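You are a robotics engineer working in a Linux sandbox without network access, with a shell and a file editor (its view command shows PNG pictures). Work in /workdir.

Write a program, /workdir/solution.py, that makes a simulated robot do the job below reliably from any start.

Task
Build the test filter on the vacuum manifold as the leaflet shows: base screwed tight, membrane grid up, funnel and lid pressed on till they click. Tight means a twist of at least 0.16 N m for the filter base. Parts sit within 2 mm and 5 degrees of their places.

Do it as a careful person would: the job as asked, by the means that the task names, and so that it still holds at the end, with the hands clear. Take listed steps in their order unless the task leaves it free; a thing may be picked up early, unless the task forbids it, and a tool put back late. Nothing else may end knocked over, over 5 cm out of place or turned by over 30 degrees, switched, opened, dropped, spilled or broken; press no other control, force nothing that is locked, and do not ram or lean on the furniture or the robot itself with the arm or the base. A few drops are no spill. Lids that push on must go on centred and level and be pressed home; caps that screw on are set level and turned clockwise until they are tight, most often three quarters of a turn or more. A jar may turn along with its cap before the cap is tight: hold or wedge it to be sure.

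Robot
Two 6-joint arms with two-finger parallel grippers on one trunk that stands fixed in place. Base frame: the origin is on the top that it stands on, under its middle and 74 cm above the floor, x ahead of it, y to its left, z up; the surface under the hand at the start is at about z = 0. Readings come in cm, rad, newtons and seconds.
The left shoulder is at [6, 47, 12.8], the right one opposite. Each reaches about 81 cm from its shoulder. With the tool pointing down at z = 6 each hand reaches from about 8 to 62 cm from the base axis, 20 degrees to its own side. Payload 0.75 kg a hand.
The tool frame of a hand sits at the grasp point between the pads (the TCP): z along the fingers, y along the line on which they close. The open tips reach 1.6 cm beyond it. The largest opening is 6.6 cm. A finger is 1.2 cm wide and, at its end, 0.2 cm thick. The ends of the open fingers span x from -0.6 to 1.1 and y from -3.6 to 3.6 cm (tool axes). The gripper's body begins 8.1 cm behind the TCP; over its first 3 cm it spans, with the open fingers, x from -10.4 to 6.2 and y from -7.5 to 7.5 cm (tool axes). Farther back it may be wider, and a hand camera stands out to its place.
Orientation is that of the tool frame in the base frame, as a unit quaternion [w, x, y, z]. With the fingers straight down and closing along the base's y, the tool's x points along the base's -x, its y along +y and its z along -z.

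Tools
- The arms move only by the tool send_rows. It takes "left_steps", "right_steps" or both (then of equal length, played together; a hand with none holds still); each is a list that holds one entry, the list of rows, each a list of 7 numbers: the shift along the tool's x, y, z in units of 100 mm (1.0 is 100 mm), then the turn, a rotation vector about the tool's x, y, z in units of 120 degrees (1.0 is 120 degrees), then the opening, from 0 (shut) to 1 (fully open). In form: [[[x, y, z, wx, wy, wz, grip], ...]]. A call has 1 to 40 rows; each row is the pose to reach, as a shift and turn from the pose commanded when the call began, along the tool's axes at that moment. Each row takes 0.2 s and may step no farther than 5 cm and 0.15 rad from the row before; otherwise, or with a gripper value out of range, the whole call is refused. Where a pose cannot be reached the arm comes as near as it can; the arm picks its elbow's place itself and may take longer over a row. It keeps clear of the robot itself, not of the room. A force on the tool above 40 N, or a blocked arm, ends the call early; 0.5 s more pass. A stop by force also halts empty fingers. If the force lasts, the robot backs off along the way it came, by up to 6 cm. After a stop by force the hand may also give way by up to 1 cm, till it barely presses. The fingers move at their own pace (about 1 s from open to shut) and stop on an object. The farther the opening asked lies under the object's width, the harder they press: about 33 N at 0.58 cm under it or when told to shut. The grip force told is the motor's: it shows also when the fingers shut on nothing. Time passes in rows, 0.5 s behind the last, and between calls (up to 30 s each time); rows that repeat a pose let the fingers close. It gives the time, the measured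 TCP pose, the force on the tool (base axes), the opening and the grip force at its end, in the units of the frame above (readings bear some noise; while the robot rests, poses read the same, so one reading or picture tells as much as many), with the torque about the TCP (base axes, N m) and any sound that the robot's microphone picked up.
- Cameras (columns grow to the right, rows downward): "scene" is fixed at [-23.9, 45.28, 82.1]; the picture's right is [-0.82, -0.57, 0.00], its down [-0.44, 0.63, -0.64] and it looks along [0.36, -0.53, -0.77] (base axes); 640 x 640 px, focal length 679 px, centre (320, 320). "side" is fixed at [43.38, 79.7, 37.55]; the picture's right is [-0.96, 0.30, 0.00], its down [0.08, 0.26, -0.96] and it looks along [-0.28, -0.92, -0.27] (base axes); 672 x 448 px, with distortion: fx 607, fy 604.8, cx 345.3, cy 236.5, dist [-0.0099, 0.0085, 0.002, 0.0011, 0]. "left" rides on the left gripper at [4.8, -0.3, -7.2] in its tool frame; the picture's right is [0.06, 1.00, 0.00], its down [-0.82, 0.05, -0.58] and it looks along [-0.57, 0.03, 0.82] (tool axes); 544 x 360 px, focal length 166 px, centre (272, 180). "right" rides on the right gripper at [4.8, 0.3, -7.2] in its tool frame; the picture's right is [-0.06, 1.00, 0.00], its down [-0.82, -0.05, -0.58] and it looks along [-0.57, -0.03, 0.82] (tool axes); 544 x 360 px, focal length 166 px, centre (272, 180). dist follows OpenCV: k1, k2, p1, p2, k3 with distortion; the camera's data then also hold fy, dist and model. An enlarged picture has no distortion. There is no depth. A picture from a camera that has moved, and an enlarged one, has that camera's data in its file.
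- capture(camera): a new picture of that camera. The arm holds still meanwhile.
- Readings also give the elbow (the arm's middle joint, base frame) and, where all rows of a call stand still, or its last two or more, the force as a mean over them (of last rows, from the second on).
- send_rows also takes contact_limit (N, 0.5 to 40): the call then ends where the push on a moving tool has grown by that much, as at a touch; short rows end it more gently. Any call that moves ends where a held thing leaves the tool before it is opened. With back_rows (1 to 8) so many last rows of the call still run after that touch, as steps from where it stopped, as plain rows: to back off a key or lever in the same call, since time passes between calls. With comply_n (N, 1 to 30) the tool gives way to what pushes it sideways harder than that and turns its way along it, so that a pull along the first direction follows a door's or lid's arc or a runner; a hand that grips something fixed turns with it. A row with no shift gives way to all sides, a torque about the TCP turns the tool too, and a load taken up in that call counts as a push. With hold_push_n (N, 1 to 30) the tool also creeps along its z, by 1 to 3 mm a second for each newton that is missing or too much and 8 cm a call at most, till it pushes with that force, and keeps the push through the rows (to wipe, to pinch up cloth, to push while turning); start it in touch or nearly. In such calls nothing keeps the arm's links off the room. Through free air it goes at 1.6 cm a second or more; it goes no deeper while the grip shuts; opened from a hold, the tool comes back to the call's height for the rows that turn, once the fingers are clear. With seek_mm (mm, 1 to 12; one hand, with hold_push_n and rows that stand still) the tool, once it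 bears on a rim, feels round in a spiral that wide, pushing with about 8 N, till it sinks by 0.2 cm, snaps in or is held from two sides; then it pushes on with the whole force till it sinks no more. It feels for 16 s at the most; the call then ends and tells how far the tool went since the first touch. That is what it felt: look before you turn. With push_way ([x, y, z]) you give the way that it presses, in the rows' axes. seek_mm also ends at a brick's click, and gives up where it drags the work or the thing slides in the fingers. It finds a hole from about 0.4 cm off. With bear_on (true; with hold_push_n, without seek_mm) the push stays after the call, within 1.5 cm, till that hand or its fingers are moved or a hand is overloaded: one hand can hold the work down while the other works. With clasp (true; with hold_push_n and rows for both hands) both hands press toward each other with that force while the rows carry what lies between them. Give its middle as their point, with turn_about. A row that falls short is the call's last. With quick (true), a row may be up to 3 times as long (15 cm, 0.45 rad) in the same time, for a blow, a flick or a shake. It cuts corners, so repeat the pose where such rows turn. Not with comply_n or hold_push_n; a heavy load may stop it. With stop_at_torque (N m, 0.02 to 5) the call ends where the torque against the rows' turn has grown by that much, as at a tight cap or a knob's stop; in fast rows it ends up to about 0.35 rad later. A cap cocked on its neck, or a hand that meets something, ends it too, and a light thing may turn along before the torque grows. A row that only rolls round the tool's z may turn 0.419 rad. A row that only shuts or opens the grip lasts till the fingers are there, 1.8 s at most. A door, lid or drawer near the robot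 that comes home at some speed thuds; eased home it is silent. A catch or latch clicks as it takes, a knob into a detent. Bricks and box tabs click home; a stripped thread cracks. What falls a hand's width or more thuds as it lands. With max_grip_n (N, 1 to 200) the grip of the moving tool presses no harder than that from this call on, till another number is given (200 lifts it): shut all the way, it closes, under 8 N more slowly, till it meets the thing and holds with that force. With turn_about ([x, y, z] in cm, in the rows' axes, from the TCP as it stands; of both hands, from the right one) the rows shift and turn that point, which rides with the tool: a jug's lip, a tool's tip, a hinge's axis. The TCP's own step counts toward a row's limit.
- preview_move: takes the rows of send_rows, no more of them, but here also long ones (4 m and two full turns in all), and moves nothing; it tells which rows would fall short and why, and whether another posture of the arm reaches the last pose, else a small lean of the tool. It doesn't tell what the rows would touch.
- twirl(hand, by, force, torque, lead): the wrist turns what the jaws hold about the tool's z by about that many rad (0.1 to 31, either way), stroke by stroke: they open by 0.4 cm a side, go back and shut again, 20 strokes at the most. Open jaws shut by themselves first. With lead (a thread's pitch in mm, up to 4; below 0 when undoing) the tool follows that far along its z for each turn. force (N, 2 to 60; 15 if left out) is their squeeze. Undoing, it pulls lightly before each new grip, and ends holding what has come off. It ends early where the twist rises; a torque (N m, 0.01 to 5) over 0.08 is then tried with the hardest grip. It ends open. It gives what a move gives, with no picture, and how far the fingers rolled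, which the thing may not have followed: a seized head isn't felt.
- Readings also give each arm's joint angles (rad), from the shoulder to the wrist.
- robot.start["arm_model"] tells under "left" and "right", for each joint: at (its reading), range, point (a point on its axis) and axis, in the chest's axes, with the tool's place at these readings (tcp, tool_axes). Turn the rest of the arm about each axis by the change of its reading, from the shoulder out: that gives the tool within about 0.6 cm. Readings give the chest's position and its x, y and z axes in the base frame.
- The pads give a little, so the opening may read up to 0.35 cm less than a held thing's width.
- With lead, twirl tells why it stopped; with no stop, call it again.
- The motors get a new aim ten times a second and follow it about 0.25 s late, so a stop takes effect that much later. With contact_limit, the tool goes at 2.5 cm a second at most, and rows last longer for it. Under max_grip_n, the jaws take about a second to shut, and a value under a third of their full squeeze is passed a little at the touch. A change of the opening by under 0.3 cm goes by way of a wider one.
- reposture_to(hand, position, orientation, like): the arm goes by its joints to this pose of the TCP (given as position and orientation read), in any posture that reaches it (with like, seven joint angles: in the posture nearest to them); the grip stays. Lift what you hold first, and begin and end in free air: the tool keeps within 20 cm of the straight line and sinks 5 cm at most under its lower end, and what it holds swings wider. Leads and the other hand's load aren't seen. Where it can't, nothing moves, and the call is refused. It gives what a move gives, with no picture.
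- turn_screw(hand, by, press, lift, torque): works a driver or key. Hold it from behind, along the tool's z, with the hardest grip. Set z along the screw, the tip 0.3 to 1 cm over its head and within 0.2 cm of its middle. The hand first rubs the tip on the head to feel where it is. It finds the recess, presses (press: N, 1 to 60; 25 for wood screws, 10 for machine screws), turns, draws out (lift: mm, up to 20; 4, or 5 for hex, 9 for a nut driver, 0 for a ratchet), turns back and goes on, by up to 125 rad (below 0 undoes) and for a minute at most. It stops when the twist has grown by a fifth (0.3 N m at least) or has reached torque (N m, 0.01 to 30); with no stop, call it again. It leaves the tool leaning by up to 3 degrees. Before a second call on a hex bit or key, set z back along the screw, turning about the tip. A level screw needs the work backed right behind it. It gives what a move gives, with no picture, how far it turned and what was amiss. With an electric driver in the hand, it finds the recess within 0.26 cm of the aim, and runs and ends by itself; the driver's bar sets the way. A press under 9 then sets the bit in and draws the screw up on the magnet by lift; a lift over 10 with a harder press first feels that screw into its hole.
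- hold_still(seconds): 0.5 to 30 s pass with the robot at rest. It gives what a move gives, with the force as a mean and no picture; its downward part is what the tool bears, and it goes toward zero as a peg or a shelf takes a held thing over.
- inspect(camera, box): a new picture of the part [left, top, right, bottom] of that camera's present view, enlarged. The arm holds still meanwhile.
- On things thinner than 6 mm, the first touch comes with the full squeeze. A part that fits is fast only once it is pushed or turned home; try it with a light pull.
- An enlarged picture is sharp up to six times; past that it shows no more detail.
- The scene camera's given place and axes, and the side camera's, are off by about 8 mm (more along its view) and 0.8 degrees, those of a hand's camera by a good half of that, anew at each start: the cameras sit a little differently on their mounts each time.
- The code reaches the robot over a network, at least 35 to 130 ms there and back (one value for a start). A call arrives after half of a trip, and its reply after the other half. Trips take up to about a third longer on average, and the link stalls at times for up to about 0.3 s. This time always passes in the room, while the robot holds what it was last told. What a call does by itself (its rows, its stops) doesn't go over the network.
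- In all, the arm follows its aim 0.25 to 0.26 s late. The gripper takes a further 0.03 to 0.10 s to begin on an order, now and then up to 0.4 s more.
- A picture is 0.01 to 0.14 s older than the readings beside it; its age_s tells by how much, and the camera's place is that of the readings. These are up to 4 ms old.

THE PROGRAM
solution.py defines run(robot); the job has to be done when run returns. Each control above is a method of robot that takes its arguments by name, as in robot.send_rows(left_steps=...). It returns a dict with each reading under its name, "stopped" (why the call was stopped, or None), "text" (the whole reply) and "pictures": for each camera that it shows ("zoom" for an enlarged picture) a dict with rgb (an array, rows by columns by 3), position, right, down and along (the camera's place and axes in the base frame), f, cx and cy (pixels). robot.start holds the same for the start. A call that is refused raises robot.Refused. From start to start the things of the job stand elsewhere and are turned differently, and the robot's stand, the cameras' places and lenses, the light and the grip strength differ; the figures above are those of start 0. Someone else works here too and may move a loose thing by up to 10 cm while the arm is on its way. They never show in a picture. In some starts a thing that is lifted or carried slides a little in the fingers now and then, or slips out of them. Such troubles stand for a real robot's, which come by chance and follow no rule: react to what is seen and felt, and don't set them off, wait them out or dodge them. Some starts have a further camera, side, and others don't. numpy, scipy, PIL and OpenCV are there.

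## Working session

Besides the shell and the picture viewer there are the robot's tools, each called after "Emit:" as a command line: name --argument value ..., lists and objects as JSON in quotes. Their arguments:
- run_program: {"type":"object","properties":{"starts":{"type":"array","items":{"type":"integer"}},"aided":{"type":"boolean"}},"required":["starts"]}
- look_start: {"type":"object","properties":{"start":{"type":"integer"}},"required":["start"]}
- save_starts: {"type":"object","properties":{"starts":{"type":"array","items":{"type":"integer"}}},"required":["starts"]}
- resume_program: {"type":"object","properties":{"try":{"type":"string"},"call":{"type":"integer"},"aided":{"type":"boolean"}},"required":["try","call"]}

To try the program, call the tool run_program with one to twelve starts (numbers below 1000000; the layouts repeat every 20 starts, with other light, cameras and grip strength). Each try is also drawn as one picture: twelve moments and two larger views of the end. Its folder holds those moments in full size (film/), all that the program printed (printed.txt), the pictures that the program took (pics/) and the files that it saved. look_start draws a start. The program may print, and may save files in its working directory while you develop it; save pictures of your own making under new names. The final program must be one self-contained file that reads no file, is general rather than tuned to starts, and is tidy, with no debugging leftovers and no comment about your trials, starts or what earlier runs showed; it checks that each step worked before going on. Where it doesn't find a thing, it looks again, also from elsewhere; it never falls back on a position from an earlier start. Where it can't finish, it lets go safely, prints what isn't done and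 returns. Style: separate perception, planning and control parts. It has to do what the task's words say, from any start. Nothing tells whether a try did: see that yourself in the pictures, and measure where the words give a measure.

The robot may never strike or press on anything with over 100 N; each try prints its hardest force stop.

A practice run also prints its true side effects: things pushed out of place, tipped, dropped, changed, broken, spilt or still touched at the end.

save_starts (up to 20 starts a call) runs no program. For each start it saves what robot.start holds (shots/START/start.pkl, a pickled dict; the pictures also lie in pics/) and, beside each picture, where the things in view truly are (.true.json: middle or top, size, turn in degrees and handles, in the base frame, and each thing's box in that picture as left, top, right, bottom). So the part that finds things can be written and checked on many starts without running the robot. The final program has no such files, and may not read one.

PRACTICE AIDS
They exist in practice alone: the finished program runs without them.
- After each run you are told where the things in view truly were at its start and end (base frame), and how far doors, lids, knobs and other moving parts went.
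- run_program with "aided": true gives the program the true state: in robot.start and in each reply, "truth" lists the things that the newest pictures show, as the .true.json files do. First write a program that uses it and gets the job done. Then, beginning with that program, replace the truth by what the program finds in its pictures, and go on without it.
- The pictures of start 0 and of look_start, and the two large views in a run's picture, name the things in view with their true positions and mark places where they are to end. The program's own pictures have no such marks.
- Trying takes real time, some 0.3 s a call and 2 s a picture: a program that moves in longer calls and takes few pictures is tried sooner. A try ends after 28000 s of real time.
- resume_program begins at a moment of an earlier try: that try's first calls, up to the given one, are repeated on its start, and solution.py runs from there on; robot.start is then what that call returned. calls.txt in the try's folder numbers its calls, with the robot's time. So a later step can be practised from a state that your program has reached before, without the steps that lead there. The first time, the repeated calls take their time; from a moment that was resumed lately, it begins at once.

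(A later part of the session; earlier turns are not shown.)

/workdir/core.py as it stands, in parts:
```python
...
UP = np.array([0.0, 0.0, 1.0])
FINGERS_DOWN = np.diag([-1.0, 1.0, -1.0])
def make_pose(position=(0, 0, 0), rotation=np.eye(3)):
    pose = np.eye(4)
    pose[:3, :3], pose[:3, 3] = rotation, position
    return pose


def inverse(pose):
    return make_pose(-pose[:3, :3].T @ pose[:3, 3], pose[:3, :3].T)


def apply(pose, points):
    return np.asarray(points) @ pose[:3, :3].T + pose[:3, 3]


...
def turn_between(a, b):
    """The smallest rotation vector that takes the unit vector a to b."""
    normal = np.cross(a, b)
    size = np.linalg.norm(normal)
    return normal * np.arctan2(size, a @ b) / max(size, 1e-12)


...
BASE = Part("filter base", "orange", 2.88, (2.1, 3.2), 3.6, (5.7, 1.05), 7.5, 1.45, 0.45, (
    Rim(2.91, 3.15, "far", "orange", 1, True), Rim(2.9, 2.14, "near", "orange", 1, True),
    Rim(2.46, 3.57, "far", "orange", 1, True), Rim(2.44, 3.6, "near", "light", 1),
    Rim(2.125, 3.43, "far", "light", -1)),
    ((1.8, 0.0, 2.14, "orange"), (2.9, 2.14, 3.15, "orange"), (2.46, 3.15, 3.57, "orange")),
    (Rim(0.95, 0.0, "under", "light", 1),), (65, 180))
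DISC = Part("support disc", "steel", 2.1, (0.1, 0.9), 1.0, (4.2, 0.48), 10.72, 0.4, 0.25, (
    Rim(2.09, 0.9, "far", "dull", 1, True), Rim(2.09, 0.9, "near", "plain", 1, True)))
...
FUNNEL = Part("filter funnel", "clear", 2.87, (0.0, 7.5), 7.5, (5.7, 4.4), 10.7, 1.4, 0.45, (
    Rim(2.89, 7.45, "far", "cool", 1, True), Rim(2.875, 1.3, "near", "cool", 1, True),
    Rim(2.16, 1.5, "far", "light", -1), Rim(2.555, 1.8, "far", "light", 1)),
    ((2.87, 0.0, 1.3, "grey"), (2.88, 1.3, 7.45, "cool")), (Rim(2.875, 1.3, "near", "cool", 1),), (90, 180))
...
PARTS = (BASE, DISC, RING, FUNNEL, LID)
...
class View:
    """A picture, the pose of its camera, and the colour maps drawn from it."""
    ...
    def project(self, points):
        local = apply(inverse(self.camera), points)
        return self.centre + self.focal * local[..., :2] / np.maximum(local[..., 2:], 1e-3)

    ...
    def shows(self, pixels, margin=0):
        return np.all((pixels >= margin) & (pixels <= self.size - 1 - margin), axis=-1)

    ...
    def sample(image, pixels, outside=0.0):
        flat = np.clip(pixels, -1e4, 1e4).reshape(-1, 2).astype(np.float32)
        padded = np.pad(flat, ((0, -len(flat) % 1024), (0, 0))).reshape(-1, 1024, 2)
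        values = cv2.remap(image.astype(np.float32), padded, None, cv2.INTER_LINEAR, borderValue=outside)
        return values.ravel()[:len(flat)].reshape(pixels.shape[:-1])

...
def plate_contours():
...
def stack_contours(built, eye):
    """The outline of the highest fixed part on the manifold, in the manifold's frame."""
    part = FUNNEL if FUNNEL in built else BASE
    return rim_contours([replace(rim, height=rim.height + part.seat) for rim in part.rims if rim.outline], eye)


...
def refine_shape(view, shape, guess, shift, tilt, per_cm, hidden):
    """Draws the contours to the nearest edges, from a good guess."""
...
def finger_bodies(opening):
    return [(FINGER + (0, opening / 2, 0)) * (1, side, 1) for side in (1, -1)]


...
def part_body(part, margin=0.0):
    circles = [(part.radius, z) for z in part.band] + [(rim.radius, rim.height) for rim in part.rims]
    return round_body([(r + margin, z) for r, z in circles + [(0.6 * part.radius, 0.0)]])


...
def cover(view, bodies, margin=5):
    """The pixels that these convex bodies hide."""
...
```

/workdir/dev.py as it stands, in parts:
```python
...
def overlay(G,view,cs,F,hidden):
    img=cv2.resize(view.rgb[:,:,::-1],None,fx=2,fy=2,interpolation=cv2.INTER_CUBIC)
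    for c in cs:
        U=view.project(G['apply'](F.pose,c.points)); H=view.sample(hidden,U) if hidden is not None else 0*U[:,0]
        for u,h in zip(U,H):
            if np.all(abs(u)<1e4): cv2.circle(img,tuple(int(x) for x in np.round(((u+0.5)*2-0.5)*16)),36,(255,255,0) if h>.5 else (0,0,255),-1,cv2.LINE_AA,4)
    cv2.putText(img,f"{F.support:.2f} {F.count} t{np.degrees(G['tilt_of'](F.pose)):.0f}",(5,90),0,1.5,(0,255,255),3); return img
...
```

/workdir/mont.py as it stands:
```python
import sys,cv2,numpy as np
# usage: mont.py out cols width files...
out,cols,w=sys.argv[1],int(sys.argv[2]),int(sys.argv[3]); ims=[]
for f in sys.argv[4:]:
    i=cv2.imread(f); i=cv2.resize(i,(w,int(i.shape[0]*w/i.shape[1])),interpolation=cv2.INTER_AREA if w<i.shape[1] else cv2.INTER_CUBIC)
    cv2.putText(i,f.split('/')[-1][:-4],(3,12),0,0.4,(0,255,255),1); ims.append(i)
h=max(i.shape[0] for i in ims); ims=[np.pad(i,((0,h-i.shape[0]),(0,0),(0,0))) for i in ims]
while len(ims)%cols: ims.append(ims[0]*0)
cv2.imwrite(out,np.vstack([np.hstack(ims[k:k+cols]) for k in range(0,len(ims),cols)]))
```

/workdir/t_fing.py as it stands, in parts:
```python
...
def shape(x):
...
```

```bash
cd /workdir; W=200 ./lg runs/033_start139 'over '; n=$(grep -an "STOP" runs/033_start139/log.txt | grep -a "force on" | head -1 | cut -d: -f1); sed -n "$((n-45)),$((n+40))p" runs/033_start139/log.txt | cut -c1-210
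```

```text
[26] ===== filter base T[15.3, 12.8] z0.0 tilt0 yaw-94.0
[37] over left [15.15 14.6   0.62] yaw -74 lean 0 4 calls
[64] put_down
[66] over left [32.  2.  0.] yaw -120 lean 0 2 calls
[104] over right [31.83  3.17  0.61] yaw 78 lean 0 4 calls
[178] CALL   STOP stopped in row 9 (right hand): the force on the tool passed its limit at 65 N (the readings are from after the stop); the commanded pose is now the measured one  [8.26, -4.43, 10.55]
[179] CALL   STOP stopped in row 5 (right hand): the force on the tool passed its limit at 59 N (the readings are from after the stop); the commanded pose is now the measured one  [7.68, -5.33, 10.63]
[179] !!! settle stopped in row 5 (right hand): the force on the tool passed its limit at 59 N (the readings are from after the stop); the commanded pose is now the measured one
[193] ===== filter base T[12.0, -5.0] z8.1 tilt0 yaw53.0
[197] PLACED [-0.01 -0.1   0.62] [-0.2 -0.4] snaps 0 T[12.0, -5.0] z8.1 tilt0 yaw53.0
[249] CALL  {'stop_at_torque': 0.22} STOP stopped in row 17 (right hand): the torque grew by the amount asked; the commanded pose is now the measured one  [11.42, -4.14, 10.17] [-1.4, -3.7, 0.2] [0.7,
[253] CALL  {'stop_at_torque': 0.22} STOP stopped in row 3 (right hand): the torque grew by the amount asked; the commanded pose is now the measured one  [11.35, -4.13, 10.18] [-0.2, -4.1, 1.1] [0.38,
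[271] PLACED [-0.11 -0.11 -0.07] [-0.5  0.1] snaps 0 T[12.0, -5.0] z7.5 tilt0 yaw66.0
[271] ===== support disc T[5.0, -14.6] z0.0 tilt0 yaw107.0
[284] over right [  5.2  -12.89  -0.59] yaw 16 lean 0 2 calls
[290] !!! grasp it is not seen clearly
[303] ===== support disc T[-0.5, -10.7] z0.0 tilt0 yaw112.0
[316] over right [-1.07 -9.66  0.1 ] yaw 56 lean 0 2 calls
[397] PLACED [0.32 0.07 0.31] [-3.4  2.7] snaps 0 T[11.9, -4.3] z10.6 tilt9 yaw55.0
[397] !!! install it does not sit right
[397] ===== support disc T[11.9, -4.3] z10.6 tilt9 yaw55.0
[399] PLACED [0.77 0.13 0.3 ] [-2.3  3.1] snaps 0 T[11.9, -4.3] z10.6 tilt9 yaw55.0
[454] PLACED [-0.01  0.02  0.05] [-0.2 -0.8] snaps 0 T[12.0, -5.0] z10.7 tilt0 yaw54.0
[454] ===== membrane ring T[24.3, 10.7] z0.0 tilt0 yaw-101.0
[463] over left [23.98 11.94  0.05] yaw -63 lean 0 4 calls
[499] put_down
[501] over left [20.  7.  0.] yaw -86 lean 0 2 calls
[533] over right [19.51  7.44  0.06] yaw 61 lean 0 4 calls
[599] PLACED [-0.04 -0.01 -0.07] [0.4 1. ] snaps 0 T[12.0, -5.0] z11.1 tilt0 yaw176.0
[599] ===== filter funnel T[23.4, -4.0] z0.0 tilt0 yaw62.0
[606] over right [23.3  -2.02  0.72] yaw 54 lean 0 2 calls
[669] CALL  {'hold_push_n': 4}  ['heard: snap'] [11.69, -4.14, 16.83] [0.0, -5.2, 1.9] [0.28, 0.2, 0.02] 5.63
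[684] PLACED [-0.02 -0.08  0.01] [-0.1 -0.4] snaps 1 T[12.0, -5.0] z10.7 tilt0 yaw8.0
[684] ===== vented lid T[30.6, -34.7] z0.0 tilt0 yaw159.0
[689] over right [ 30.21 -33.8    0.06] yaw 29 lean 0 2 calls
[748] PLACED [ 0.03 -0.05  0.13] [0.2 0.7] snaps 1 T[12.0, -5.0] z17.7 tilt0 yaw131.0
[750] PLACED [ 0.08 -0.01  0.08] [0.4 0.9] snaps 1 T[12.0, -5.0] z17.7 tilt0 yaw131.0
[759] CALL    ['heard: snap, pop'] [11.6, -4.02, 21.72] [1.5, 4.2, 14.6] [0.07, 0.21, 0.03] 0.01
[763] PLACED [ 0.02  0.   -0.01] [0.1 0.9] snaps 1 T[12.0, -5.0] z17.5 tilt0 yaw131.0
[789] CALL    ['heard: snap'] [11.41, -3.95, 16.73] [-0.9, -2.7, 4.1] [-0.03, 0.06, -0.02] 5.72
[808] PLACED [-0.   -0.06 -0.03] [0.2 0.6] snaps 2 T[12.0, -5.0] z17.5 tilt0 yaw131.0
[810] END real 913 cpu 40
[141]    f039_manifold_measure_seat sup 1.00 n 88 pos [11.9  -3.45  0.07] d [ 0.01 -0.    0.07] tilt [ 2.2 -1.9] 
[142]       . r 1 [11.47, -3.78, 14.7] [1.9, 11.9, -0.1] [0.11, -0.01, 0.05] 5.52
[143]       . r 1 [11.29, -3.93, 14.66] [0.6, 12.0, -0.6] [0.28, -0.07, 0.05] 5.52
[144]       . r 1 [11.28, -4.15, 14.34] [0.5, 12.8, 1.4] [-0.3, -0.05, 0.03] 5.52
[145]       . r 1 [11.4, -4.08, 14.23] [0.3, 8.8, 2.5] [-0.28, -0.05, -0.01] 5.52
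[146]       . r 1 [11.38, -4.07, 14.04] [1.6, 6.5, 3.1] [-0.29, -0.04, 0.01] 5.52
[147]       . r 1 [11.44, -3.94, 13.89] [-0.5, 5.4, 3.3] [-0.31, -0.03, -0.04] 5.52
[148]       . r 1 [11.44, -4.05, 13.61] [0.1, 1.8, 3.9] [-0.27, 0.06, -0.06] 5.52
[149]       . r 1 [11.45, -4.04, 13.19] [0.6, -0.3, 3.1] [-0.23, 0.03, 0.01] 5.52
[150]       . r 1 [11.44, -3.92, 12.78] [0.7, 2.1, 3.9] [-0.28, 0.02, 0.01] 5.52
[151]       . r 1 [11.44, -3.98, 12.52] [0.8, -1.0, 1.2] [0.07, -0.04, 0.03] 5.52
[151]    settle 10 err mm [ 0.5  0.  -0.9] deg 0.3
[152]    f040_base_measure_hold sup 0.93 n 124 pos [11.53 -3.85  9.94] d [-0.01  0.02  0.02] tilt [ 2.6 -1.7] T[11.9, -4.8] z9.9 tilt0 yaw142.0
[152]    hold [0.01 0.01 2.59] [-0.4 -0.3] 5.52
[153]    f041_manifold_measure_seat sup 1.00 n 83 pos [11.81 -3.51  0.04] d [-0.09 -0.06 -0.04] tilt [ 1.8 -1.7] 
[154]       . r 1 [11.39, -4.01, 12.08] [1.0, -0.5, 2.0] [-0.08, 0.04, 0.03] 5.52
[155]       . r 1 [11.37, -3.99, 11.79] [0.3, -1.0, 0.8] [-0.28, 0.08, 0.0] 5.52
[156]       . r 1 [11.37, -3.98, 11.68] [-0.9, -7.4, -1.5] [0.25, 0.05, 0.01] 5.52
[157]       . r 1 [11.37, -3.88, 11.58] [-0.6, -11.3, -2.6] [0.27, -0.01, -0.01] 5.52
[158]       . r 1 [11.39, -3.89, 11.6] [-0.8, -7.9, -2.7] [0.28, 0.05, -0.05] 5.52
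[159]       . r 1 [11.4, -3.85, 11.81] [-1.0, -10.2, -3.7] [0.32, 0.05, -0.03] 5.52
[159]    settle 6 err mm [-0.2  0.4 -0. ] deg 0.3
[160]    f042_base_measure_hold sup 0.91 n 121 pos [11.51 -3.77  9.22] d [ 0.03  0.02 -0.01] tilt [ 1.6 -1.6] T[11.9, -4.7] z9.1 tilt1 yaw142.0
[160]    hold [0.01 0.01 2.58] [-0.4 -0.4] 5.52
[161]    f043_manifold_measure_seat sup 1.00 n 81 pos [11.8  -3.52 -0.02] d [-0.01 -0.01 -0.05] tilt [ 1.3 -1.6] 
[162]       . r 1 [11.41, -3.83, 11.83] [-1.4, -7.9, -1.7] [-0.06, 0.07, -0.01] 5.52
[163]       . r 1 [11.42, -3.78, 11.8] [-0.5, -5.7, 0.8] [-0.27, 0.1, -0.01] 5.52
[164]       . r 1 [11.55, -3.61, 11.72] [0.1, -1.7, 1.7] [-0.09, 0.1, 0.01] 5.52
[165]       . r 1 [11.57, -3.68, 11.55] [0.9, 2.2, 4.1] [-0.29, 0.09, -0.01] 5.52
[166]       . r 1 [11.56, -3.76, 11.46] [1.0, -0.8, 1.0] [0.24, -0.06, 0.05] 5.52
[167]       . r 1 [11.46, -3.88, 11.21] [1.0, 1.2, 6.7] [-0.39, -0.03, 0.01] 5.52
[168]       . r 1 [11.46, -3.91, 11.16] [-0.6, -0.1, 9.0] [-0.51, -0.04, -0.01] 5.52
[169]       . r 1 [11.48, -3.92, 11.13] [0.2, -5.8, 7.3] [-0.23, -0.05, -0.01] 5.52
[170]       . r 1 [11.48, -3.91, 11.13] [-0.2, -12.3, 7.3] [-0.19, -0.07, -0.02] 5.52
[171]       . r 1 [11.48, -3.91, 11.12] [-1.4, -16.9, 6.3] [-0.04, -0.07, 0.05] 5.52
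[172]       . r 1 [11.48, -3.9, 11.11] [-1.5, -20.1, 7.0] [-0.06, -0.08, 0.01] 5.52
[172]    settle 11 err mm [ 0.1 -1.2  0.5] deg 0.4
[173] CALL  {'hold_push_n': 3}   [11.48, -3.89, 11.11] [-1.4, -19.2, 7.5] [-0.08, -0.03, 0.01] 5.52
[174]    f044_base_measure_hold sup 0.90 n 120 pos [11.59 -3.86  8.53] d [ 0.02 -0.01  0.  ] tilt [ 0.9 -1.8] T[12.0, -4.8] z8.4 tilt2 yaw142.0
[174]    hold [ 0.01 -0.    2.57] [-0.4 -0.2] 5.52
[175]    f045_manifold_measure_seat sup 1.00 n 81 pos [11.79 -3.54 -0.03] d [-0.02 -0.02 -0.01] tilt [ 1.2 -1.5] 
[175] misfit [-0.13 -0.02  1.07] [0.4 0.3] T[12.0, -4.8] z8.4 tilt2 yaw142.0
[176] CALL  {'stop_at_torque': 0.22}   [11.32, -3.67, 11.03] [-1.0, -9.9, 5.7] [-0.45, -0.06, 0.04] 5.53
[176] stroke
[177]       . r 3 [11.3, -3.44, 10.77] [-0.8, -4.7, 1.8] [-0.31, -0.03, 0.02] 6.6
[178] CALL   STOP stopped in row 9 (right hand): the force on the tool passed its limit at 65 N (the readings are from after the stop); the commanded pose is now the measured one  [8.26, -4.43, 10.55] [-0.2, 1.
[179] CALL   STOP stopped in row 5 (right hand): the force on the tool passed its limit at 59 N (the readings are from after the stop); the commanded pose is now the measured one  [7.68, -5.33, 10.63] [0.0, 1.1
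[179] !!! settle stopped in row 5 (right hand): the force on the tool passed its limit at 59 N (the readings are from after the stop); the commanded pose is now the measured one
[179] recover
[180]       . r 3 [7.23, -5.43, 10.59] [-3.1, 0.4, 3.7] [-0.33, 0.01, -0.12] 0.0
[181]       . r 3 [7.57, -5.27, 10.59] [-0.6, 2.8, 0.7] [-0.28, 0.1, -0.04] 6.6
[182]       . r 1 [7.55, -5.36, 10.62] [-0.1, -6.0, -4.4] [0.3, 0.04, -0.08] 6.6
[183]       . r 1 [7.61, -5.36, 10.91] [-0.8, -3.3, -4.8] [0.3, 0.03, -0.08] 6.6
[184]       . r 1 [7.62, -5.33, 11.3] [-0.6, -3.5, -4.7] [0.27, 0.04, -0.07] 6.6
[185]       . r 1 [7.64, -5.22, 11.57] [0.3, -0.8, -5.3] [0.26, 0.06, -0.02] 6.6
[186]       . r 1 [7.65, -5.23, 11.83] [0.8, -0.3, -6.0] [0.29, 0.08, -0.01] 6.6
[187]       . r 1 [7.65, -5.32, 12.37] [-0.4, 0.6, -5.6] [0.3, -0.04, -0.03] 6.6
[188]       . r 1 [7.57, -5.33, 12.92] [-0.2, 5.4, -3.2] [-0.03, -0.05, 0.0] 6.6
[189]       . r 1 [7.57, -5.34, 13.28] [0.9, -0.9, -6.6] [0.31, -0.09, 0.02] 6.6
[189]    settle 8 err mm [ 0.  -0.7 -3.1] deg 0.2
[190]       . r 2 [7.54, -5.42, 16.41] [0.2, 0.3, -6.1] [0.28, -0.07, 0.0] 6.6
[192]    f046_disc_identify sup 0.86 n 64 pos [  5.2  -12.89  -0.59] d [-0.1   0.01 -0.59] tilt [2.1 0.4] T[5.0, -14.6] z0.0 tilt0 yaw107.0
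[193]    f047_ring_identify sup 0.32 n 51 pos [  5.21 -13.01  -1.04] d [-0.09 -0.11 -1.04] tilt [0.5 0.1] T[24.3, 10.7] z0.0 tilt0 yaw-101.0
[193] seen right False 3 {'disc': [5.2, -12.9], 'funnel': [23.3, -2.0], 'ring': [24.0, 11.9], 'lid': [30.2, -33.8]}
[193] ===== filter base T[12.0, -5.0] z8.1 tilt0 yaw53.0
[195]       . r 10 [11.12, -3.85, 15.37] [-0.2, -5.5, -3.2] [-0.28, 0.09, 0.0] 6.6
[196]    f048_manifold_measure_seat sup 0.75 n 106 pos [11.93 -3.38  0.05] d [0.14 0.16 0.08] tilt [ 2.7 -1.9] 
[197]    f049_base_find_on_stack sup 0.92 n 154 pos [11.75 -3.78  8.16] d [ 0.08 -0.04  0.62] tilt [ 2.9 -1.5] T[12.0, -5.0] z8.1 tilt0 yaw53.0
[197] PLACED [-0.01 -0.1   0.62] [-0.2 -0.4] snaps 0 T[12.0, -5.0] z8.1 tilt0 yaw53.0
[197] grasp
[198]    f050_base_aim sup 0.90 n 151 pos [11.75 -3.79  8.16] d [-0.   -0.02 -0.01] tilt [ 2.8 -1.5] T[12.0, -5.0] z8.1 tilt0 yaw53.0
[199]       . r 1 [11.51, -3.8, 15.4] [0.4, 8.2, 2.0] [-0.31, 0.1, -0.03] 6.6
[200]       . r 1 [11.67, -4.0, 15.03] [0.3, 11.6, 2.5] [-0.29, -0.02, 0.0] 6.6
[201]       . r 1 [11.65, -4.13, 14.5] [2.1, 12.9, 1.1] [-0.27, 0.07, 0.0] 6.6
[201]    settle 3 err mm [0.9 0.2 3.1] deg 0.8
[202]    f051_base_aim sup 0.90 n 150 pos [11.74 -3.88  8.11] d [-0.01 -0.09 -0.05] tilt [ 2.8 -1.8] T[12.0, -5.0] z8.1 tilt0 yaw53.0
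[203]       . r 1 [11.65, -4.19, 14.05] [2.6, 11.4, 3.3] [-0.27, 0.12, 0.02] 6.6
[204]       . r 1 [11.46, -4.24, 13.44] [1.6, 13.0, 1.4] [-0.28, 0.08, -0.01] 6.6
[205]       . r 1 [11.5, -4.18, 13.23] [2.6, 8.2, 0.3] [-0.15, -0.01, 0.02] 6.6
[206]       . r 1 [11.49, -4.15, 13.06] [0.6, 8.6, 2.0] [-0.29, 0.02, 0.06] 6.6
[207]       . r 1 [11.49, -4.14, 12.8] [0.4, 7.7, 2.4] [-0.31, -0.05, 0.02] 6.6
[208]       . r 1 [11.53, -4.15, 12.62] [0.5, 5.4, 3.9] [-0.29, -0.04, -0.02] 6.6
[209]       . r 1 [11.54, -4.25, 12.47] [0.2, 1.7, 3.3] [-0.18, 0.05, -0.03] 6.6
[210]       . r 1 [11.55, -4.22, 12.43] [1.1, 1.6, 5.0] [-0.34, 0.12, -0.03] 6.6
[211]       . r 1 [11.55, -4.23, 12.07] [-1.4, -1.0, 4.1] [-0.19, 0.02, -0.01] 6.6
[211]    settle 9 err mm [ 0.2 -0.4 -0.7] deg 0.6
```

```bash
cd /workdir; grep -a "^\[17[6-9]\]" runs/033_start139/log.txt | cut -c1-600; sed -n 174,182p runs/033_start139/calls.txt; ls runs/033_start139/film; grep -al "force on the tool passed" runs/0[23]*/log.txt
```

```text
[176] CALL  {'stop_at_torque': 0.22}   [11.32, -3.67, 11.03] [-1.0, -9.9, 5.7] [-0.45, -0.06, 0.04] 5.53
[176] stroke
[177]       . r 3 [11.3, -3.44, 10.77] [-0.8, -4.7, 1.8] [-0.31, -0.03, 0.02] 6.6
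[178] CALL   STOP stopped in row 9 (right hand): the force on the tool passed its limit at 65 N (the readings are from after the stop); the commanded pose is now the measured one  [8.26, -4.43, 10.55] [-0.2, 1.3, 1.5] [-0.29, 0.08, 0.03] 6.6
[179] CALL   STOP stopped in row 5 (right hand): the force on the tool passed its limit at 59 N (the readings are from after the stop); the commanded pose is now the measured one  [7.68, -5.33, 10.63] [0.0, 1.1, 1.0] [-0.28, 0.11, 0.0] 6.6
[179] !!! settle stopped in row 5 (right hand): the force on the tool passed its limit at 59 N (the readings are from after the stop); the commanded pose is now the measured one
[179] recover
174 136.7 s inspect
175 136.8 s inspect
176 142.6 s send_rows
177 144.0 s send_rows
178 146.2 s send_rows
179 147.7 s send_rows
180 149.7 s send_rows
181 151.7 s send_rows
182 152.5 s send_rows
00_0s.png
01_26s.png
02_63s.png
03_93s.png
04_133s.png
05_200s.png
06_302s.png
07_395s.png
08_477s.png
09_535s.png
10_600s.png
11_701s.png
runs/022_start31/log.txt
runs/028_start100/log.txt
runs/028_start101/log.txt
runs/028_start97/log.txt
runs/033_start139/log.txt
```

View /workdir/runs/033_start139/film.png

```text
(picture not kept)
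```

```bash
cd /workdir; awk -F'[][]' '$2>=340 && $2<=399' runs/033_start139/log.txt | cut -c1-165
```

```text
[340]       . r 1 [-1.17, -9.79, 2.5] [0.1, -1.7, -6.4] [0.31, 0.08, -0.03] 4.02
[341]       . r 1 [-1.16, -9.56, 3.22] [-0.2, -0.7, -6.6] [0.18, 0.06, 0.01] 4.02
[342]       . r 1 [-1.16, -9.48, 3.98] [-1.7, 2.7, -6.3] [0.29, 0.01, 0.03] 4.02
[342]    settle 4 err mm [ 0.4  0.8 -0.8] deg 0.2
[343]    f088_disc_measure_hold sup 0.96 n 54 pos [-1.09 -9.51  1.91] d [0.08 0.02 0.01] tilt [ 2.2 -0.7] T[-0.5, -10.6] z1.9 tilt0 yaw112.0
[343]    hold [ 0.08 -0.02  2.1 ] [0.9 0.2] 4.02
[343] set_on
[343]    settle 0 err mm [0. 0. 0.] deg 0.0
[345]       . r 21 [11.37, -3.93, 18.0] [0.1, 2.6, 4.5] [-0.25, 0.11, 0.03] 4.02
[346]    f089_manifold_measure_seat sup 1.00 n 104 pos [12.04 -3.29  0.04] d [ 0.25  0.12 -0.16] tilt [ 3.2 -1.7] 
[347]    f090_disc_measure_hold sup 0.70 n 40 pos [11.16 -3.78 16.04] d [-0.15  0.01  0.17] tilt [ 3.8 -1.9] T[11.7, -4.7] z15.8 tilt2 yaw57.0
[347]    hold [0.24 0.   1.92] [1.7 0.3] 4.02
[348]    f091_manifold_measure_seat sup 1.00 n 102 pos [12.04 -3.3   0.06] d [ 0.   -0.01  0.03] tilt [ 2.9 -1.5] 
[349]       . r 1 [11.87, -4.12, 17.76] [-0.1, 1.5, 2.9] [-0.05, 0.1, -0.04] 4.02
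[350]       . r 1 [11.95, -4.31, 17.68] [-1.5, -7.8, -2.8] [0.3, -0.04, -0.05] 4.02
[351]       . r 1 [12.11, -4.23, 17.42] [-0.6, -1.4, 1.7] [-0.29, 0.04, -0.01] 4.02
[352]       . r 1 [12.16, -4.23, 17.0] [-0.6, 3.0, 4.6] [-0.29, -0.05, 0.03] 4.02
[353]       . r 1 [12.19, -4.17, 16.54] [-0.8, 0.5, 5.1] [-0.28, -0.06, 0.09] 4.02
[354]       . r 1 [12.19, -4.23, 16.01] [0.5, 1.8, 4.8] [-0.3, -0.04, 0.03] 4.02
[355]       . r 1 [12.16, -4.17, 15.5] [0.5, 2.4, 4.6] [-0.29, -0.05, 0.05] 4.02
[356]       . r 1 [12.04, -4.2, 14.95] [-0.5, 0.8, 3.8] [-0.31, -0.05, -0.01] 4.02
[357]       . r 1 [12.08, -4.23, 14.45] [-0.5, 1.9, 4.0] [-0.29, -0.02, -0.02] 4.02
[358]       . r 1 [12.11, -4.23, 14.2] [0.5, 2.0, 3.7] [-0.28, 0.04, 0.04] 4.02
[358]    settle 10 err mm [-0.1 -0.1  1.1] deg 0.3
[359]    f092_disc_measure_hold sup 0.96 n 54 pos [12.   -4.15 12.07] d [ 0.15 -0.03 -0.21] tilt [ 3.1 -1.4] T[12.4, -5.0] z12.1 tilt1 yaw57.0
[359]    hold [ 0.07 -0.02  2.13] [2.1 0.1] 4.02
[360]    f093_manifold_measure_seat sup 1.00 n 91 pos [11.94 -3.55  0.02] d [-0.1  -0.25 -0.05] tilt [ 2.6 -1.8] 
[361]       . r 1 [12.11, -4.2, 14.12] [0.6, 0.2, 4.5] [-0.28, 0.09, -0.05] 4.02
[362]       . r 1 [11.83, -4.19, 14.06] [1.0, 2.7, 3.2] [-0.11, 0.07, 0.02] 4.02
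[362]    settle 2 err mm [ 0.4  0.3 -1.9] deg 0.4
[363]    f094_disc_measure_hold sup 0.96 n 54 pos [11.71 -4.11 11.95] d [-0.02 -0.01  0.02] tilt [ 3.1 -1.3] T[12.1, -5.0] z12.0 tilt1 yaw57.0
[363]    hold [ 0.08 -0.02  2.12] [2. 0.] 4.02
[364]    f095_manifold_measure_seat sup 0.99 n 87 pos [11.92 -3.45  0.  ] d [-0.02  0.09 -0.01] tilt [ 1.4 -1.6] 
[365]       . r 1 [11.67, -4.22, 13.99] [-0.6, -10.2, -3.1] [0.29, 0.02, 0.03] 4.02
[366]       . r 1 [11.66, -3.83, 14.2] [-1.4, -11.1, -4.1] [0.3, 0.05, 0.0] 4.02
[366]    settle 2 err mm [-0.5 -0.4 -0.4] deg 0.3
[367]    f096_disc_measure_hold sup 0.98 n 55 pos [11.58 -3.78 12.12] d [0.02 0.01 0.04] tilt [ 1.8 -1.5] T[11.9, -4.7] z12.2 tilt1 yaw57.0
[367]    hold [ 0.08 -0.02  2.12] [ 2. -0.] 4.02
[368]    f097_manifold_measure_seat sup 0.99 n 88 pos [11.95 -3.4  -0.02] d [ 0.03  0.05 -0.03] tilt [ 0.9 -1.6] 
[369]       . r 1 [11.66, -3.58, 14.22] [-0.2, -10.9, -4.0] [0.25, 0.06, 0.0] 4.02
[370]       . r 1 [11.68, -3.55, 13.91] [-2.0, -6.1, -0.1] [-0.16, 0.1, -0.01] 4.02
[371]       . r 1 [11.8, -3.43, 13.87] [0.3, 1.1, 4.2] [-0.22, 0.1, -0.01] 4.02
[372]       . r 1 [11.83, -3.56, 13.66] [1.2, 3.0, 3.5] [-0.25, 0.1, 0.01] 4.02
[373]       . r 1 [11.82, -3.65, 13.48] [0.6, 0.4, 3.6] [-0.05, 0.06, -0.03] 4.02
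[374]       . r 1 [11.73, -3.62, 13.47] [0.5, 0.3, 1.5] [0.09, 0.08, 0.01] 4.02
[374]    settle 6 err mm [-0.1 -0.2  0.1] deg 0.3
[375]    f098_manifold_measure_seat sup 1.00 n 86 pos [11.89 -3.44 -0.07] d [-0.06 -0.04 -0.05] tilt [ 0.4 -1.7] 
[376]       . r 1 [11.62, -3.71, 13.21] [-0.8, -11.1, -2.6] [0.32, 0.05, 0.04] 4.02
[377]       . r 1 [11.62, -3.53, 13.39] [-1.5, -12.1, -3.4] [0.32, 0.03, -0.02] 4.02
[377]    settle 2 err mm [-0.4 -0.1 -0.3] deg 0.3
[378]    f099_manifold_measure_seat sup 1.00 n 88 pos [11.91 -3.38 -0.08] d [ 0.02  0.06 -0.01] tilt [ 0.1 -1.6] 
[379]       . r 1 [11.64, -3.41, 13.4] [-2.0, -11.4, -3.8] [0.29, 0.05, 0.0] 4.02
[380]       . r 1 [11.65, -3.37, 13.37] [-1.1, -11.2, -4.7] [0.31, 0.02, 0.0] 4.02
[380]    settle 2 err mm [-0.5  0.1 -0.4] deg 0.1
[381]    f100_manifold_measure_seat sup 1.00 n 86 pos [11.91 -3.39 -0.1 ] d [ 0.   -0.01 -0.02] tilt [ 0.1 -1.6] 
[382]       . r 1 [11.66, -3.35, 13.28] [-0.6, -7.5, -0.8] [-0.04, 0.1, 0.05] 4.02
[383]       . r 1 [11.67, -3.3, 13.22] [0.6, 0.0, 2.0] [-0.29, 0.13, 0.02] 4.02
[384]       . r 1 [11.69, -3.25, 13.16] [0.4, 4.7, 11.4] [-0.25, 0.04, 0.01] 4.02
[385]       . r 1 [11.68, -3.26, 13.11] [1.0, 6.9, 14.6] [-0.26, 0.02, 0.02] 4.02
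[386]       . r 1 [11.66, -3.26, 13.11] [0.8, 8.5, 14.6] [-0.21, 0.01, 0.01] 4.02
[387]       . r 1 [11.66, -3.28, 13.1] [0.0, 10.6, 16.0] [-0.25, 0.02, -0.02] 4.02
[387]    settle 6 err mm [-0.4  1.3  2.1] deg 1.2
[388]    f101_manifold_measure_seat sup 1.00 n 86 pos [11.88 -3.38 -0.1 ] d [-0.03  0.01 -0.  ] tilt [-0.1 -1.7] 
[388] release
[389]       . r 3 [11.82, -3.58, 12.57] [-0.4, -0.4, 2.8] [-0.05, 0.1, -0.01] 6.6
[390]       . r 1 [11.8, -3.72, 12.57] [-0.2, -4.4, -1.7] [0.29, 0.01, -0.02] 6.6
[391]       . r 1 [11.8, -3.78, 12.72] [-3.2, -8.5, -4.0] [0.28, -0.11, -0.01] 6.6
[392]       . r 1 [11.82, -3.55, 13.41] [-1.8, -9.8, -3.5] [0.26, -0.12, 0.01] 6.6
[393]       . r 1 [11.86, -3.57, 13.54] [-0.6, -7.6, -4.1] [0.27, 0.03, 0.01] 6.6
[394]       . r 1 [11.86, -3.6, 13.61] [-0.4, 0.1, -3.2] [0.18, -0.11, 0.04] 6.6
[395]       . r 1 [11.88, -3.55, 14.0] [-0.6, -3.7, -5.6] [0.27, -0.07, 0.04] 6.6
[395]    settle 6 err mm [ 0.6  0.3 -5.2] deg 0.8
[396]    f102_manifold_measure_seat sup 0.97 n 95 pos [11.9  -3.41 -0.04] d [ 0.02 -0.03  0.06] tilt [ 1.1 -1.5] 
[397]    f103_disc_find_on_stack sup 0.78 n 58 pos [11.53 -3.3  10.98] d [-0.1   0.31  0.31] tilt [ 4.7 -4. ] T[11.9, -4.3] z10.6 tilt9 yaw55.0
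[397] PLACED [0.32 0.07 0.31] [-3.4  2.7] snaps 0 T[11.9, -4.3] z10.6 tilt9 yaw55.0
[397] !!! install it does not sit right
[397] recover
[397] ===== support disc T[11.9, -4.3] z10.6 tilt9 yaw55.0
[398]    f104_manifold_measure_seat sup 1.00 n 97 pos [11.91 -3.46 -0.05] d [ 0.01 -0.05 -0.01] tilt [ 1.9 -1.4] 
[399]    f105_disc_find_on_stack sup 0.77 n 57 pos [11.53 -3.3  10.99] d [-0.17  0.75  0.34] tilt [ 5.6 -4. ] T[11.9, -4.3] z10.6 tilt9 yaw55.0
[399] PLACED [0.77 0.13 0.3 ] [-2.3  3.1] snaps 0 T[11.9, -4.3] z10.6 tilt9 yaw55.0
[399] grasp
```

```bash
cd /workdir; cat > t_stack2.py <<'E'
import sys,pickle,glob,numpy as np,cv2,core as C,dev
from core import *
np.set_printoptions(precision=2,suppress=True)
def load(f):
    d=pickle.load(open(f,'rb')); v=View(d['pic'],d['bench'],d['camera']); return d,v
tl=lambda P:np.degrees(turn_between(UP,P[:3,2]))[:2].round(1)
if __name__=='__main__':
    ims=[]
    for n in (91,93,95,97,98,100):
        f=glob.glob(f'runs/033_start139/f{n:03d}*.pk')[0]; d,v=load(f)
        fingers=[apply(d['tool'],b) for b in finger_bodies(d['width'])]
        hold=make_pose((0.08,-0.02,2.12))@make_pose(rotation=FINGERS_DOWN)
        hidden=cover(v,fingers+[apply(d['tool']@hold,part_body(DISC))])
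        st=refine_shape(v,lambda eye:stack_contours([BASE],eye),d['pose'],0.01,0.02,v.focal/14,hidden)
        print(n,'guess',tl(d['guess']),'plate',tl(d['pose']),'stack',tl(st.pose),st.support,st.count,'f/14',v.focal/14)
        cs=stack_contours([BASE],apply(inverse(st.pose),v.camera[:3,3]))+plate_contours()
        ims.append(dev.overlay(vars(C),v,cs,st,hidden)); cv2.imwrite(f'/tmp/s{n}.jpg',ims[-1])
E
python3 t_stack2.py; python3 mont.py /tmp/m.png 2 900 /tmp/s93.jpg /tmp/s95.jpg /tmp/s97.jpg /tmp/s100.jpg
```

```text
91 guess [ 2.8 -1.2] plate [ 2.9 -1.5] stack [ 2.8 -1.2] 0.7777777777777778 35 f/14 34.40714285714286
93 guess [ 2.8 -1.1] plate [ 2.6 -1.8] stack [ 2.8 -1.4] 0.8 40 f/14 28.650000000000002
95 guess [ 2.8 -1.4] plate [ 1.4 -1.6] stack [ 1.5 -1.7] 0.08695652173913043 4 f/14 29.22142857142857
97 guess [ 1.4 -1.6] plate [ 0.9 -1.6] stack [ 1.  -1.2] 0.10869565217391304 5 f/14 29.17142857142857
98 guess [ 0.9 -1.6] plate [ 0.4 -1.7] stack [ 0.3 -1.6] 0.06521739130434782 3 f/14 28.064285714285713
100 guess [ 0.1 -1.6] plate [ 0.1 -1.6] stack [ 0.  -1.6] 0.06818181818181818 3 f/14 28.064285714285713
```

View /tmp/m.png

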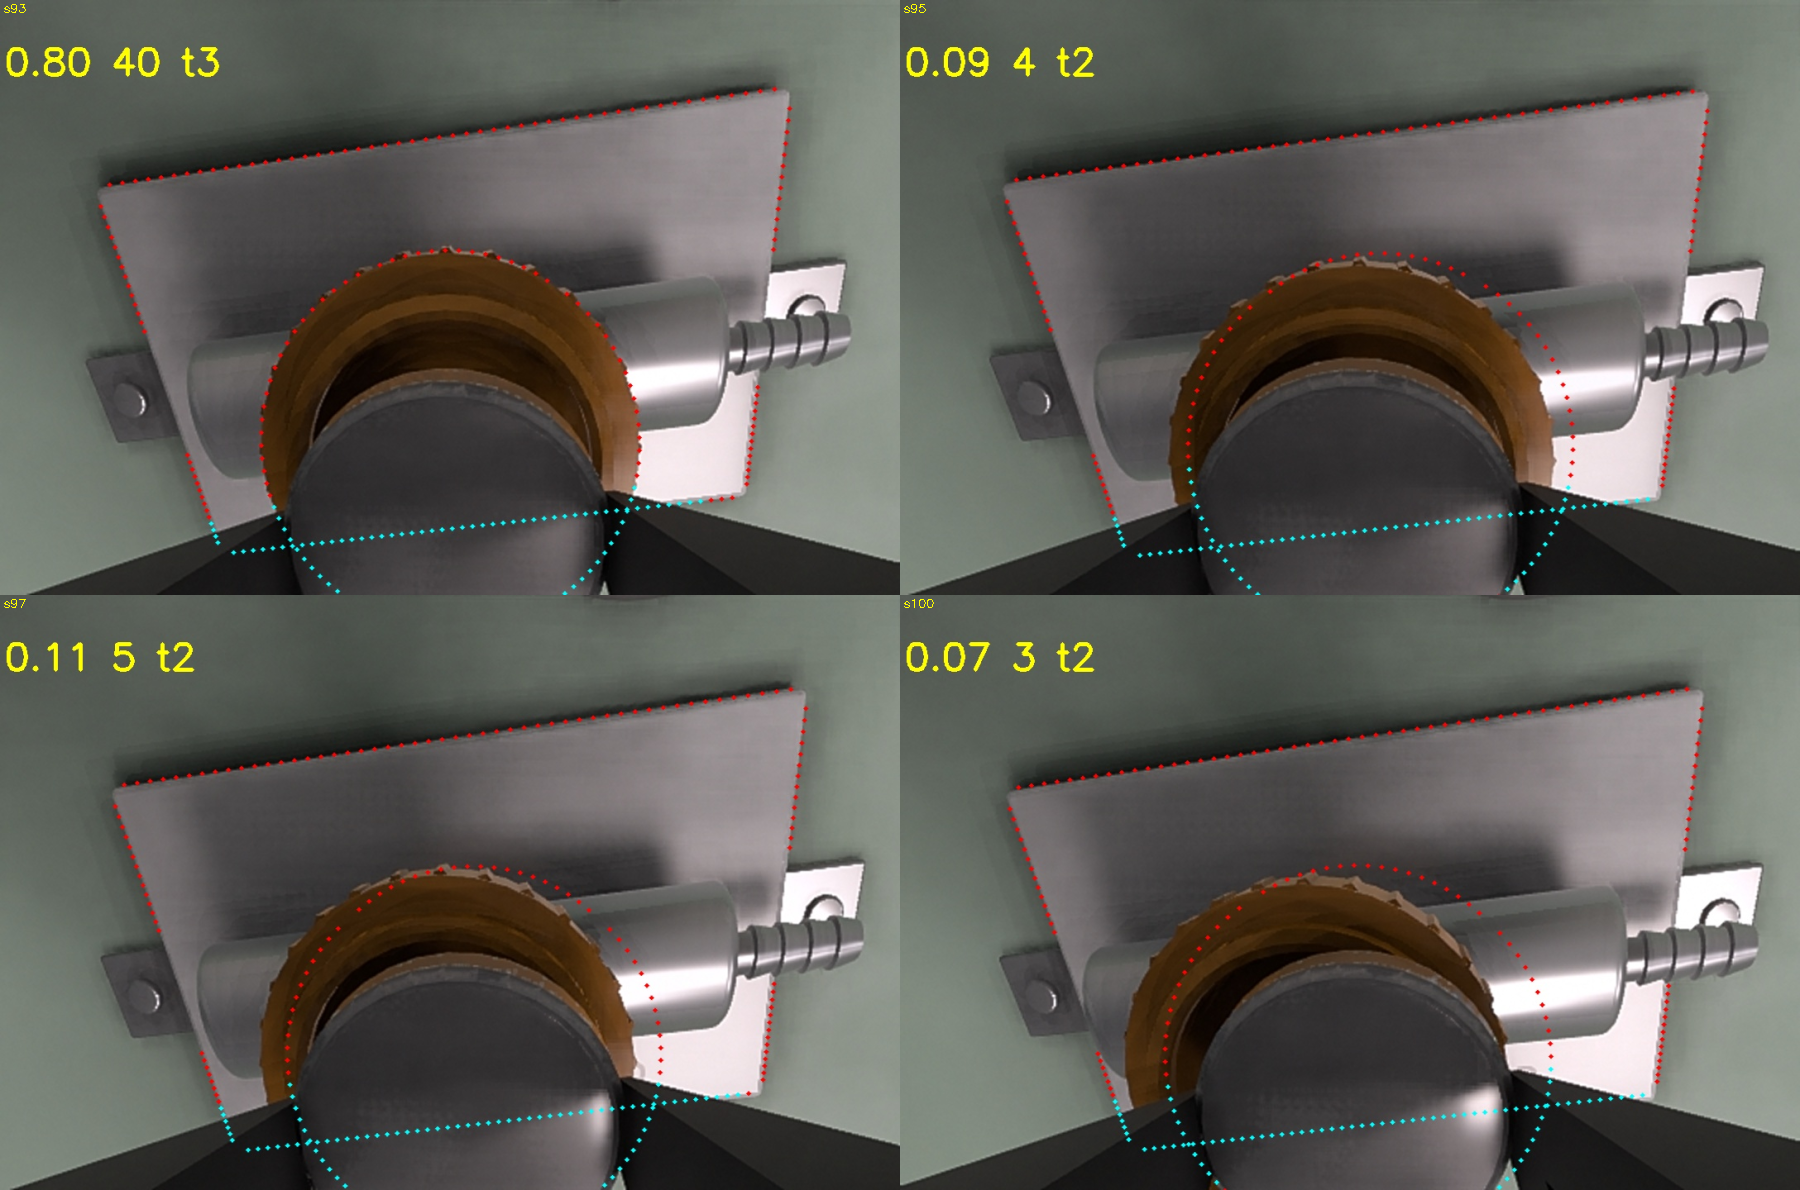

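```bash
cd /workdir; cat > t_stack3.py <<'E'
from t_stack2 import *
import re,os
def records(run):
    """(file, built, loadpose or None, part)"""
    built=[]; part=None; hold=None
    for l in open(run+'/log.txt',errors='ignore'):
        m=re.search(r'===== (\w+ \w+)',l)
        if m: part=[p for p in PARTS if p.name==m.group(1)][0]; built=list(PARTS[:PARTS.index(part)])
        if re.search(r'\] release',l): hold=None
        m=re.search(r'(f\d+_(\w+?)_(measure_hold|measure_seat))',l)
        if m:
            f=f'{run}/{m.group(1)}.pk'
            if m.group(3)=='measure_hold': d=pickle.load(open(f,'rb')); hold=inverse(d['tool'])@d['pose']
            else: yield f,built,hold,part
def far_count(d,v):
    hid=np.unpackbits(d['hidden'])[:v.rgb.shape[0]*v.rgb.shape[1]].reshape(v.rgb.shape[:2]).astype(np.float32)
    cs=plate_contours(); n=[]
    for c in (cs[0],cs[3]):
        px=v.project(apply(d['pose'],c.points)); n.append(int((v.shows(px,4)&(v.sample(hid,px)<0.5)).sum()))
    return min(n),hid
if __name__=='__main__':
  for run in sys.argv[1:]:
    out=[]
    for f,built,hold,part in records(run):
        d,v=load(f); n,hid=far_count(d,v); s=''
        if built:
            fingers=[apply(d['tool'],b) for b in finger_bodies(d['width'])]
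            hidden=cover(v,fingers+([apply(d['tool']@hold,part_body(part))] if hold is not None and part is not FUNNEL else []))
            st=refine_shape(v,lambda eye:stack_contours(built,eye),d['pose'],0.01,0.02,v.focal/14,hidden)
            s=f'{st.count} {st.support:.2f} {tl(st.pose)[0]} {tl(st.pose)[1]}'
        print(run[5:],os.path.basename(f)[:4],part.name.split()[-1],int(hold is not None),n,*tl(d['pose']),s)
E
(python3 t_stack3.py runs/033_start1[23]* > /tmp/st1.txt &  python3 t_stack3.py runs/033_start14* > /tmp/st2.txt; wait); cat /tmp/st1.txt /tmp/st2.txt > /tmp/st.txt; python3 - <<'E'
import numpy as np, collections
R=[l.split() for l in open('/tmp/st.txt')]
by=collections.defaultdict(list)
for r in R:
    if len(r)>7: by[r[2],min(int(r[4])//5,3)].append([float(x) for x in r[5:]])
for k in sorted(by):
    a=np.array(by[k]); ok=a[:,3]>0.35; d=a[ok,4:6]-a[ok,0:2]
    print(k,len(a),'lost',(~ok).sum(),'median sup %.2f'%np.median(a[:,3]),'rms',np.sqrt((d**2).mean(0)).round(2),'max',abs(d).max(0).round(1))
for run in sorted({r[0] for r in R}):
    print(run,' '.join(f'{r[4]}:{r[5]},{r[6]}' for r in R if r[0]==run and r[2]=='base'),'|',[' '.join(r[-2:]) for r in R if r[0]==run and r[2]=='disc'][1])
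E
```

```text
('disc', 0) 27 lost 6 median sup 0.80 rms [0.29 0.33] max [0.7 0.4]
('disc', 1) 30 lost 1 median sup 0.86 rms [0.38 0.41] max [1.2 0.7]
('disc', 2) 11 lost 0 median sup 0.86 rms [0.33 0.47] max [0.5 0.7]
('disc', 3) 17 lost 0 median sup 0.89 rms [0.2  0.41] max [0.4 0.6]
('funnel', 0) 49 lost 46 median sup 0.30 rms [0.24 0.34] max [0.4 0.5]
('funnel', 1) 13 lost 8 median sup 0.34 rms [0.23 0.45] max [0.5 0.5]<stdin>:8: RuntimeWarning: Mean of empty slice.
numpy/_core/_methods.py:136: RuntimeWarning: invalid value encountered in divide
  ret = um.true_divide(
Traceback (most recent call last):
  File "<stdin>", line 8, in <module>
ValueError: zero-size array to reduction operation maximum which has no identity
```

```bash
cd /workdir; cat > /tmp/an.py <<'E'
import numpy as np, collections,sys
R=[l.split() for l in open(sys.argv[1])]
by=collections.defaultdict(list)
for r in R:
    if len(r)>7: by[r[2],r[3],min(int(r[4])//5,2)].append([float(x) for x in r[5:]])
for k in sorted(by):
    a=np.array(by[k]); ok=a[:,2]>12; d=np.r_[a[ok,4:6]-a[ok,0:2],[[0,0]]]
    print(k,len(a),'lost',(~ok).sum(),'median sup %.2f n %d'%(np.median(a[:,3]),np.median(a[:,2])),'rms',np.sqrt((d**2).mean(0)).round(2),'max',abs(d).max(0).round(1))
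for run in sorted({r[0] for r in R}):
    print(run,' '.join(f'{r[4]}:{r[5]},{r[6]}' for r in R if r[0]==run and r[2]=='base'),'|',[' '.join(r[-2:]) for r in R if r[0]==run and r[2]=='disc'][1])
E
python3 /tmp/an.py /tmp/st.txt
```

```text
('disc', '0', 1) 11 lost 1 median sup 0.88 n 59 rms [0.44 0.38] max [1.2 0.5]
('disc', '0', 2) 3 lost 0 median sup 0.87 n 57 rms [0.29 0.38] max [0.4 0.5]
('disc', '1', 0) 27 lost 6 median sup 0.80 n 35 rms [0.28 0.32] max [0.7 0.4]
('disc', '1', 1) 19 lost 0 median sup 0.85 n 39 rms [0.32 0.4 ] max [0.5 0.7]
('disc', '1', 2) 25 lost 0 median sup 0.87 n 46 rms [0.24 0.42] max [0.5 0.7]
('funnel', '0', 2) 12 lost 1 median sup 0.23 n 19 rms [0.11 0.18] max [0.3 0.3]
('funnel', '1', 0) 49 lost 1 median sup 0.30 n 22 rms [0.22 0.43] max [0.7 0.7]
('funnel', '1', 1) 13 lost 0 median sup 0.34 n 31 rms [0.27 0.41] max [0.5 0.6]
('lid', '0', 0) 4 lost 0 median sup 0.52 n 45 rms [0.37 0.29] max [0.8 0.5]
('lid', '0', 1) 36 lost 0 median sup 0.51 n 44 rms [0.27 0.33] max [0.7 0.9]
('lid', '1', 0) 49 lost 0 median sup 0.90 n 49 rms [0.32 0.38] max [0.8 1. ]
('lid', '1', 1) 13 lost 0 median sup 0.94 n 64 rms [0.37 0.31] max [1.  0.6]
('ring', '0', 1) 10 lost 0 median sup 0.69 n 47 rms [0.23 0.35] max [0.4 0.5]
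('ring', '0', 2) 2 lost 0 median sup 0.66 n 44 rms [0.29 0.33] max [0.4 0.4]
('ring', '1', 0) 25 lost 0 median sup 0.81 n 34 rms [0.25 0.35] max [0.5 0.6]
('ring', '1', 1) 15 lost 0 median sup 0.86 n 38 rms [0.34 0.42] max [0.7 0.7]
('ring', '1', 2) 20 lost 0 median sup 0.85 n 41 rms [0.24 0.38] max [0.5 0.6]
033_start128 4:-1.1,-2.1 5:-1.0,-2.1 0:-1.3,-2.1 0:-1.5,-2.1 0:-1.6,-2.0 0:-1.7,-2.2 39:-1.0,-2.2 | -1.3 -1.7
033_start135 2:3.5,1.0 3:3.4,1.2 0:3.2,1.1 0:3.2,1.2 0:3.1,1.1 0:3.0,1.1 35:3.5,1.2 | 3.2 1.7
033_start136 6:2.5,1.5 6:2.5,1.5 0:2.5,1.5 0:2.5,1.5 0:2.5,1.5 0:2.4,1.5 36:2.3,1.4 | 2.2 1.9
033_start137 1:-1.6,4.7 2:-1.5,4.7 0:-1.4,4.6 0:-1.4,4.6 0:-1.3,4.5 0:-1.3,4.4 0:-1.3,4.3 32:-1.9,4.2 | -2.1 4.6
033_start138 2:-0.2,1.8 2:-0.4,1.9 0:-0.5,1.8 0:-0.5,1.8 0:-0.5,1.9 0:-0.5,2.1 35:-0.2,1.9 | -0.2 2.3
033_start139 2:2.5,-1.8 2:2.2,-1.9 0:1.8,-1.7 0:1.3,-1.6 0:1.2,-1.5 47:2.7,-1.9 0:2.1,-1.7 0:2.0,-1.4 44:2.4,-1.5 | 2.8 -1.1
033_start140 4:2.4,0.4 4:2.3,0.5 0:2.3,0.4 0:2.2,0.2 0:2.2,0.5 0:2.1,0.5 40:2.5,0.3 | 2.3 0.7
033_start141 4:0.2,-1.9 4:0.0,-1.9 0:0.1,-1.9 0:0.1,-1.9 0:0.1,-1.9 0:0.1,-1.8 42:0.2,-2.0 | 0.1 -1.5
033_start142 3:-1.4,-1.2 3:-1.2,-1.1 0:-1.1,-1.2 0:-0.9,-1.2 0:-0.9,-1.2 0:-1.0,-1.2 44:-0.7,-1.5 | -0.8 -1.1
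033_start143 5:2.7,-0.1 5:2.7,-0.0 2:2.8,-0.1 0:2.6,-0.1 0:2.5,0.0 0:2.5,-0.1 39:2.7,-0.1 | 2.4 0.4
033_start144 3:1.3,-1.8 3:1.4,-1.7 1:1.2,-1.8 0:1.3,-1.9 0:1.3,-1.9 0:1.3,-1.9 48:1.2,-2.0 | 0.9 -1.6
033_start145 3:-1.2,1.8 3:-1.2,1.9 0:-1.4,1.8 0:-1.6,1.7 0:-1.6,1.8 0:-1.6,1.8 37:-1.1,1.8 | -1.5 2.3
```

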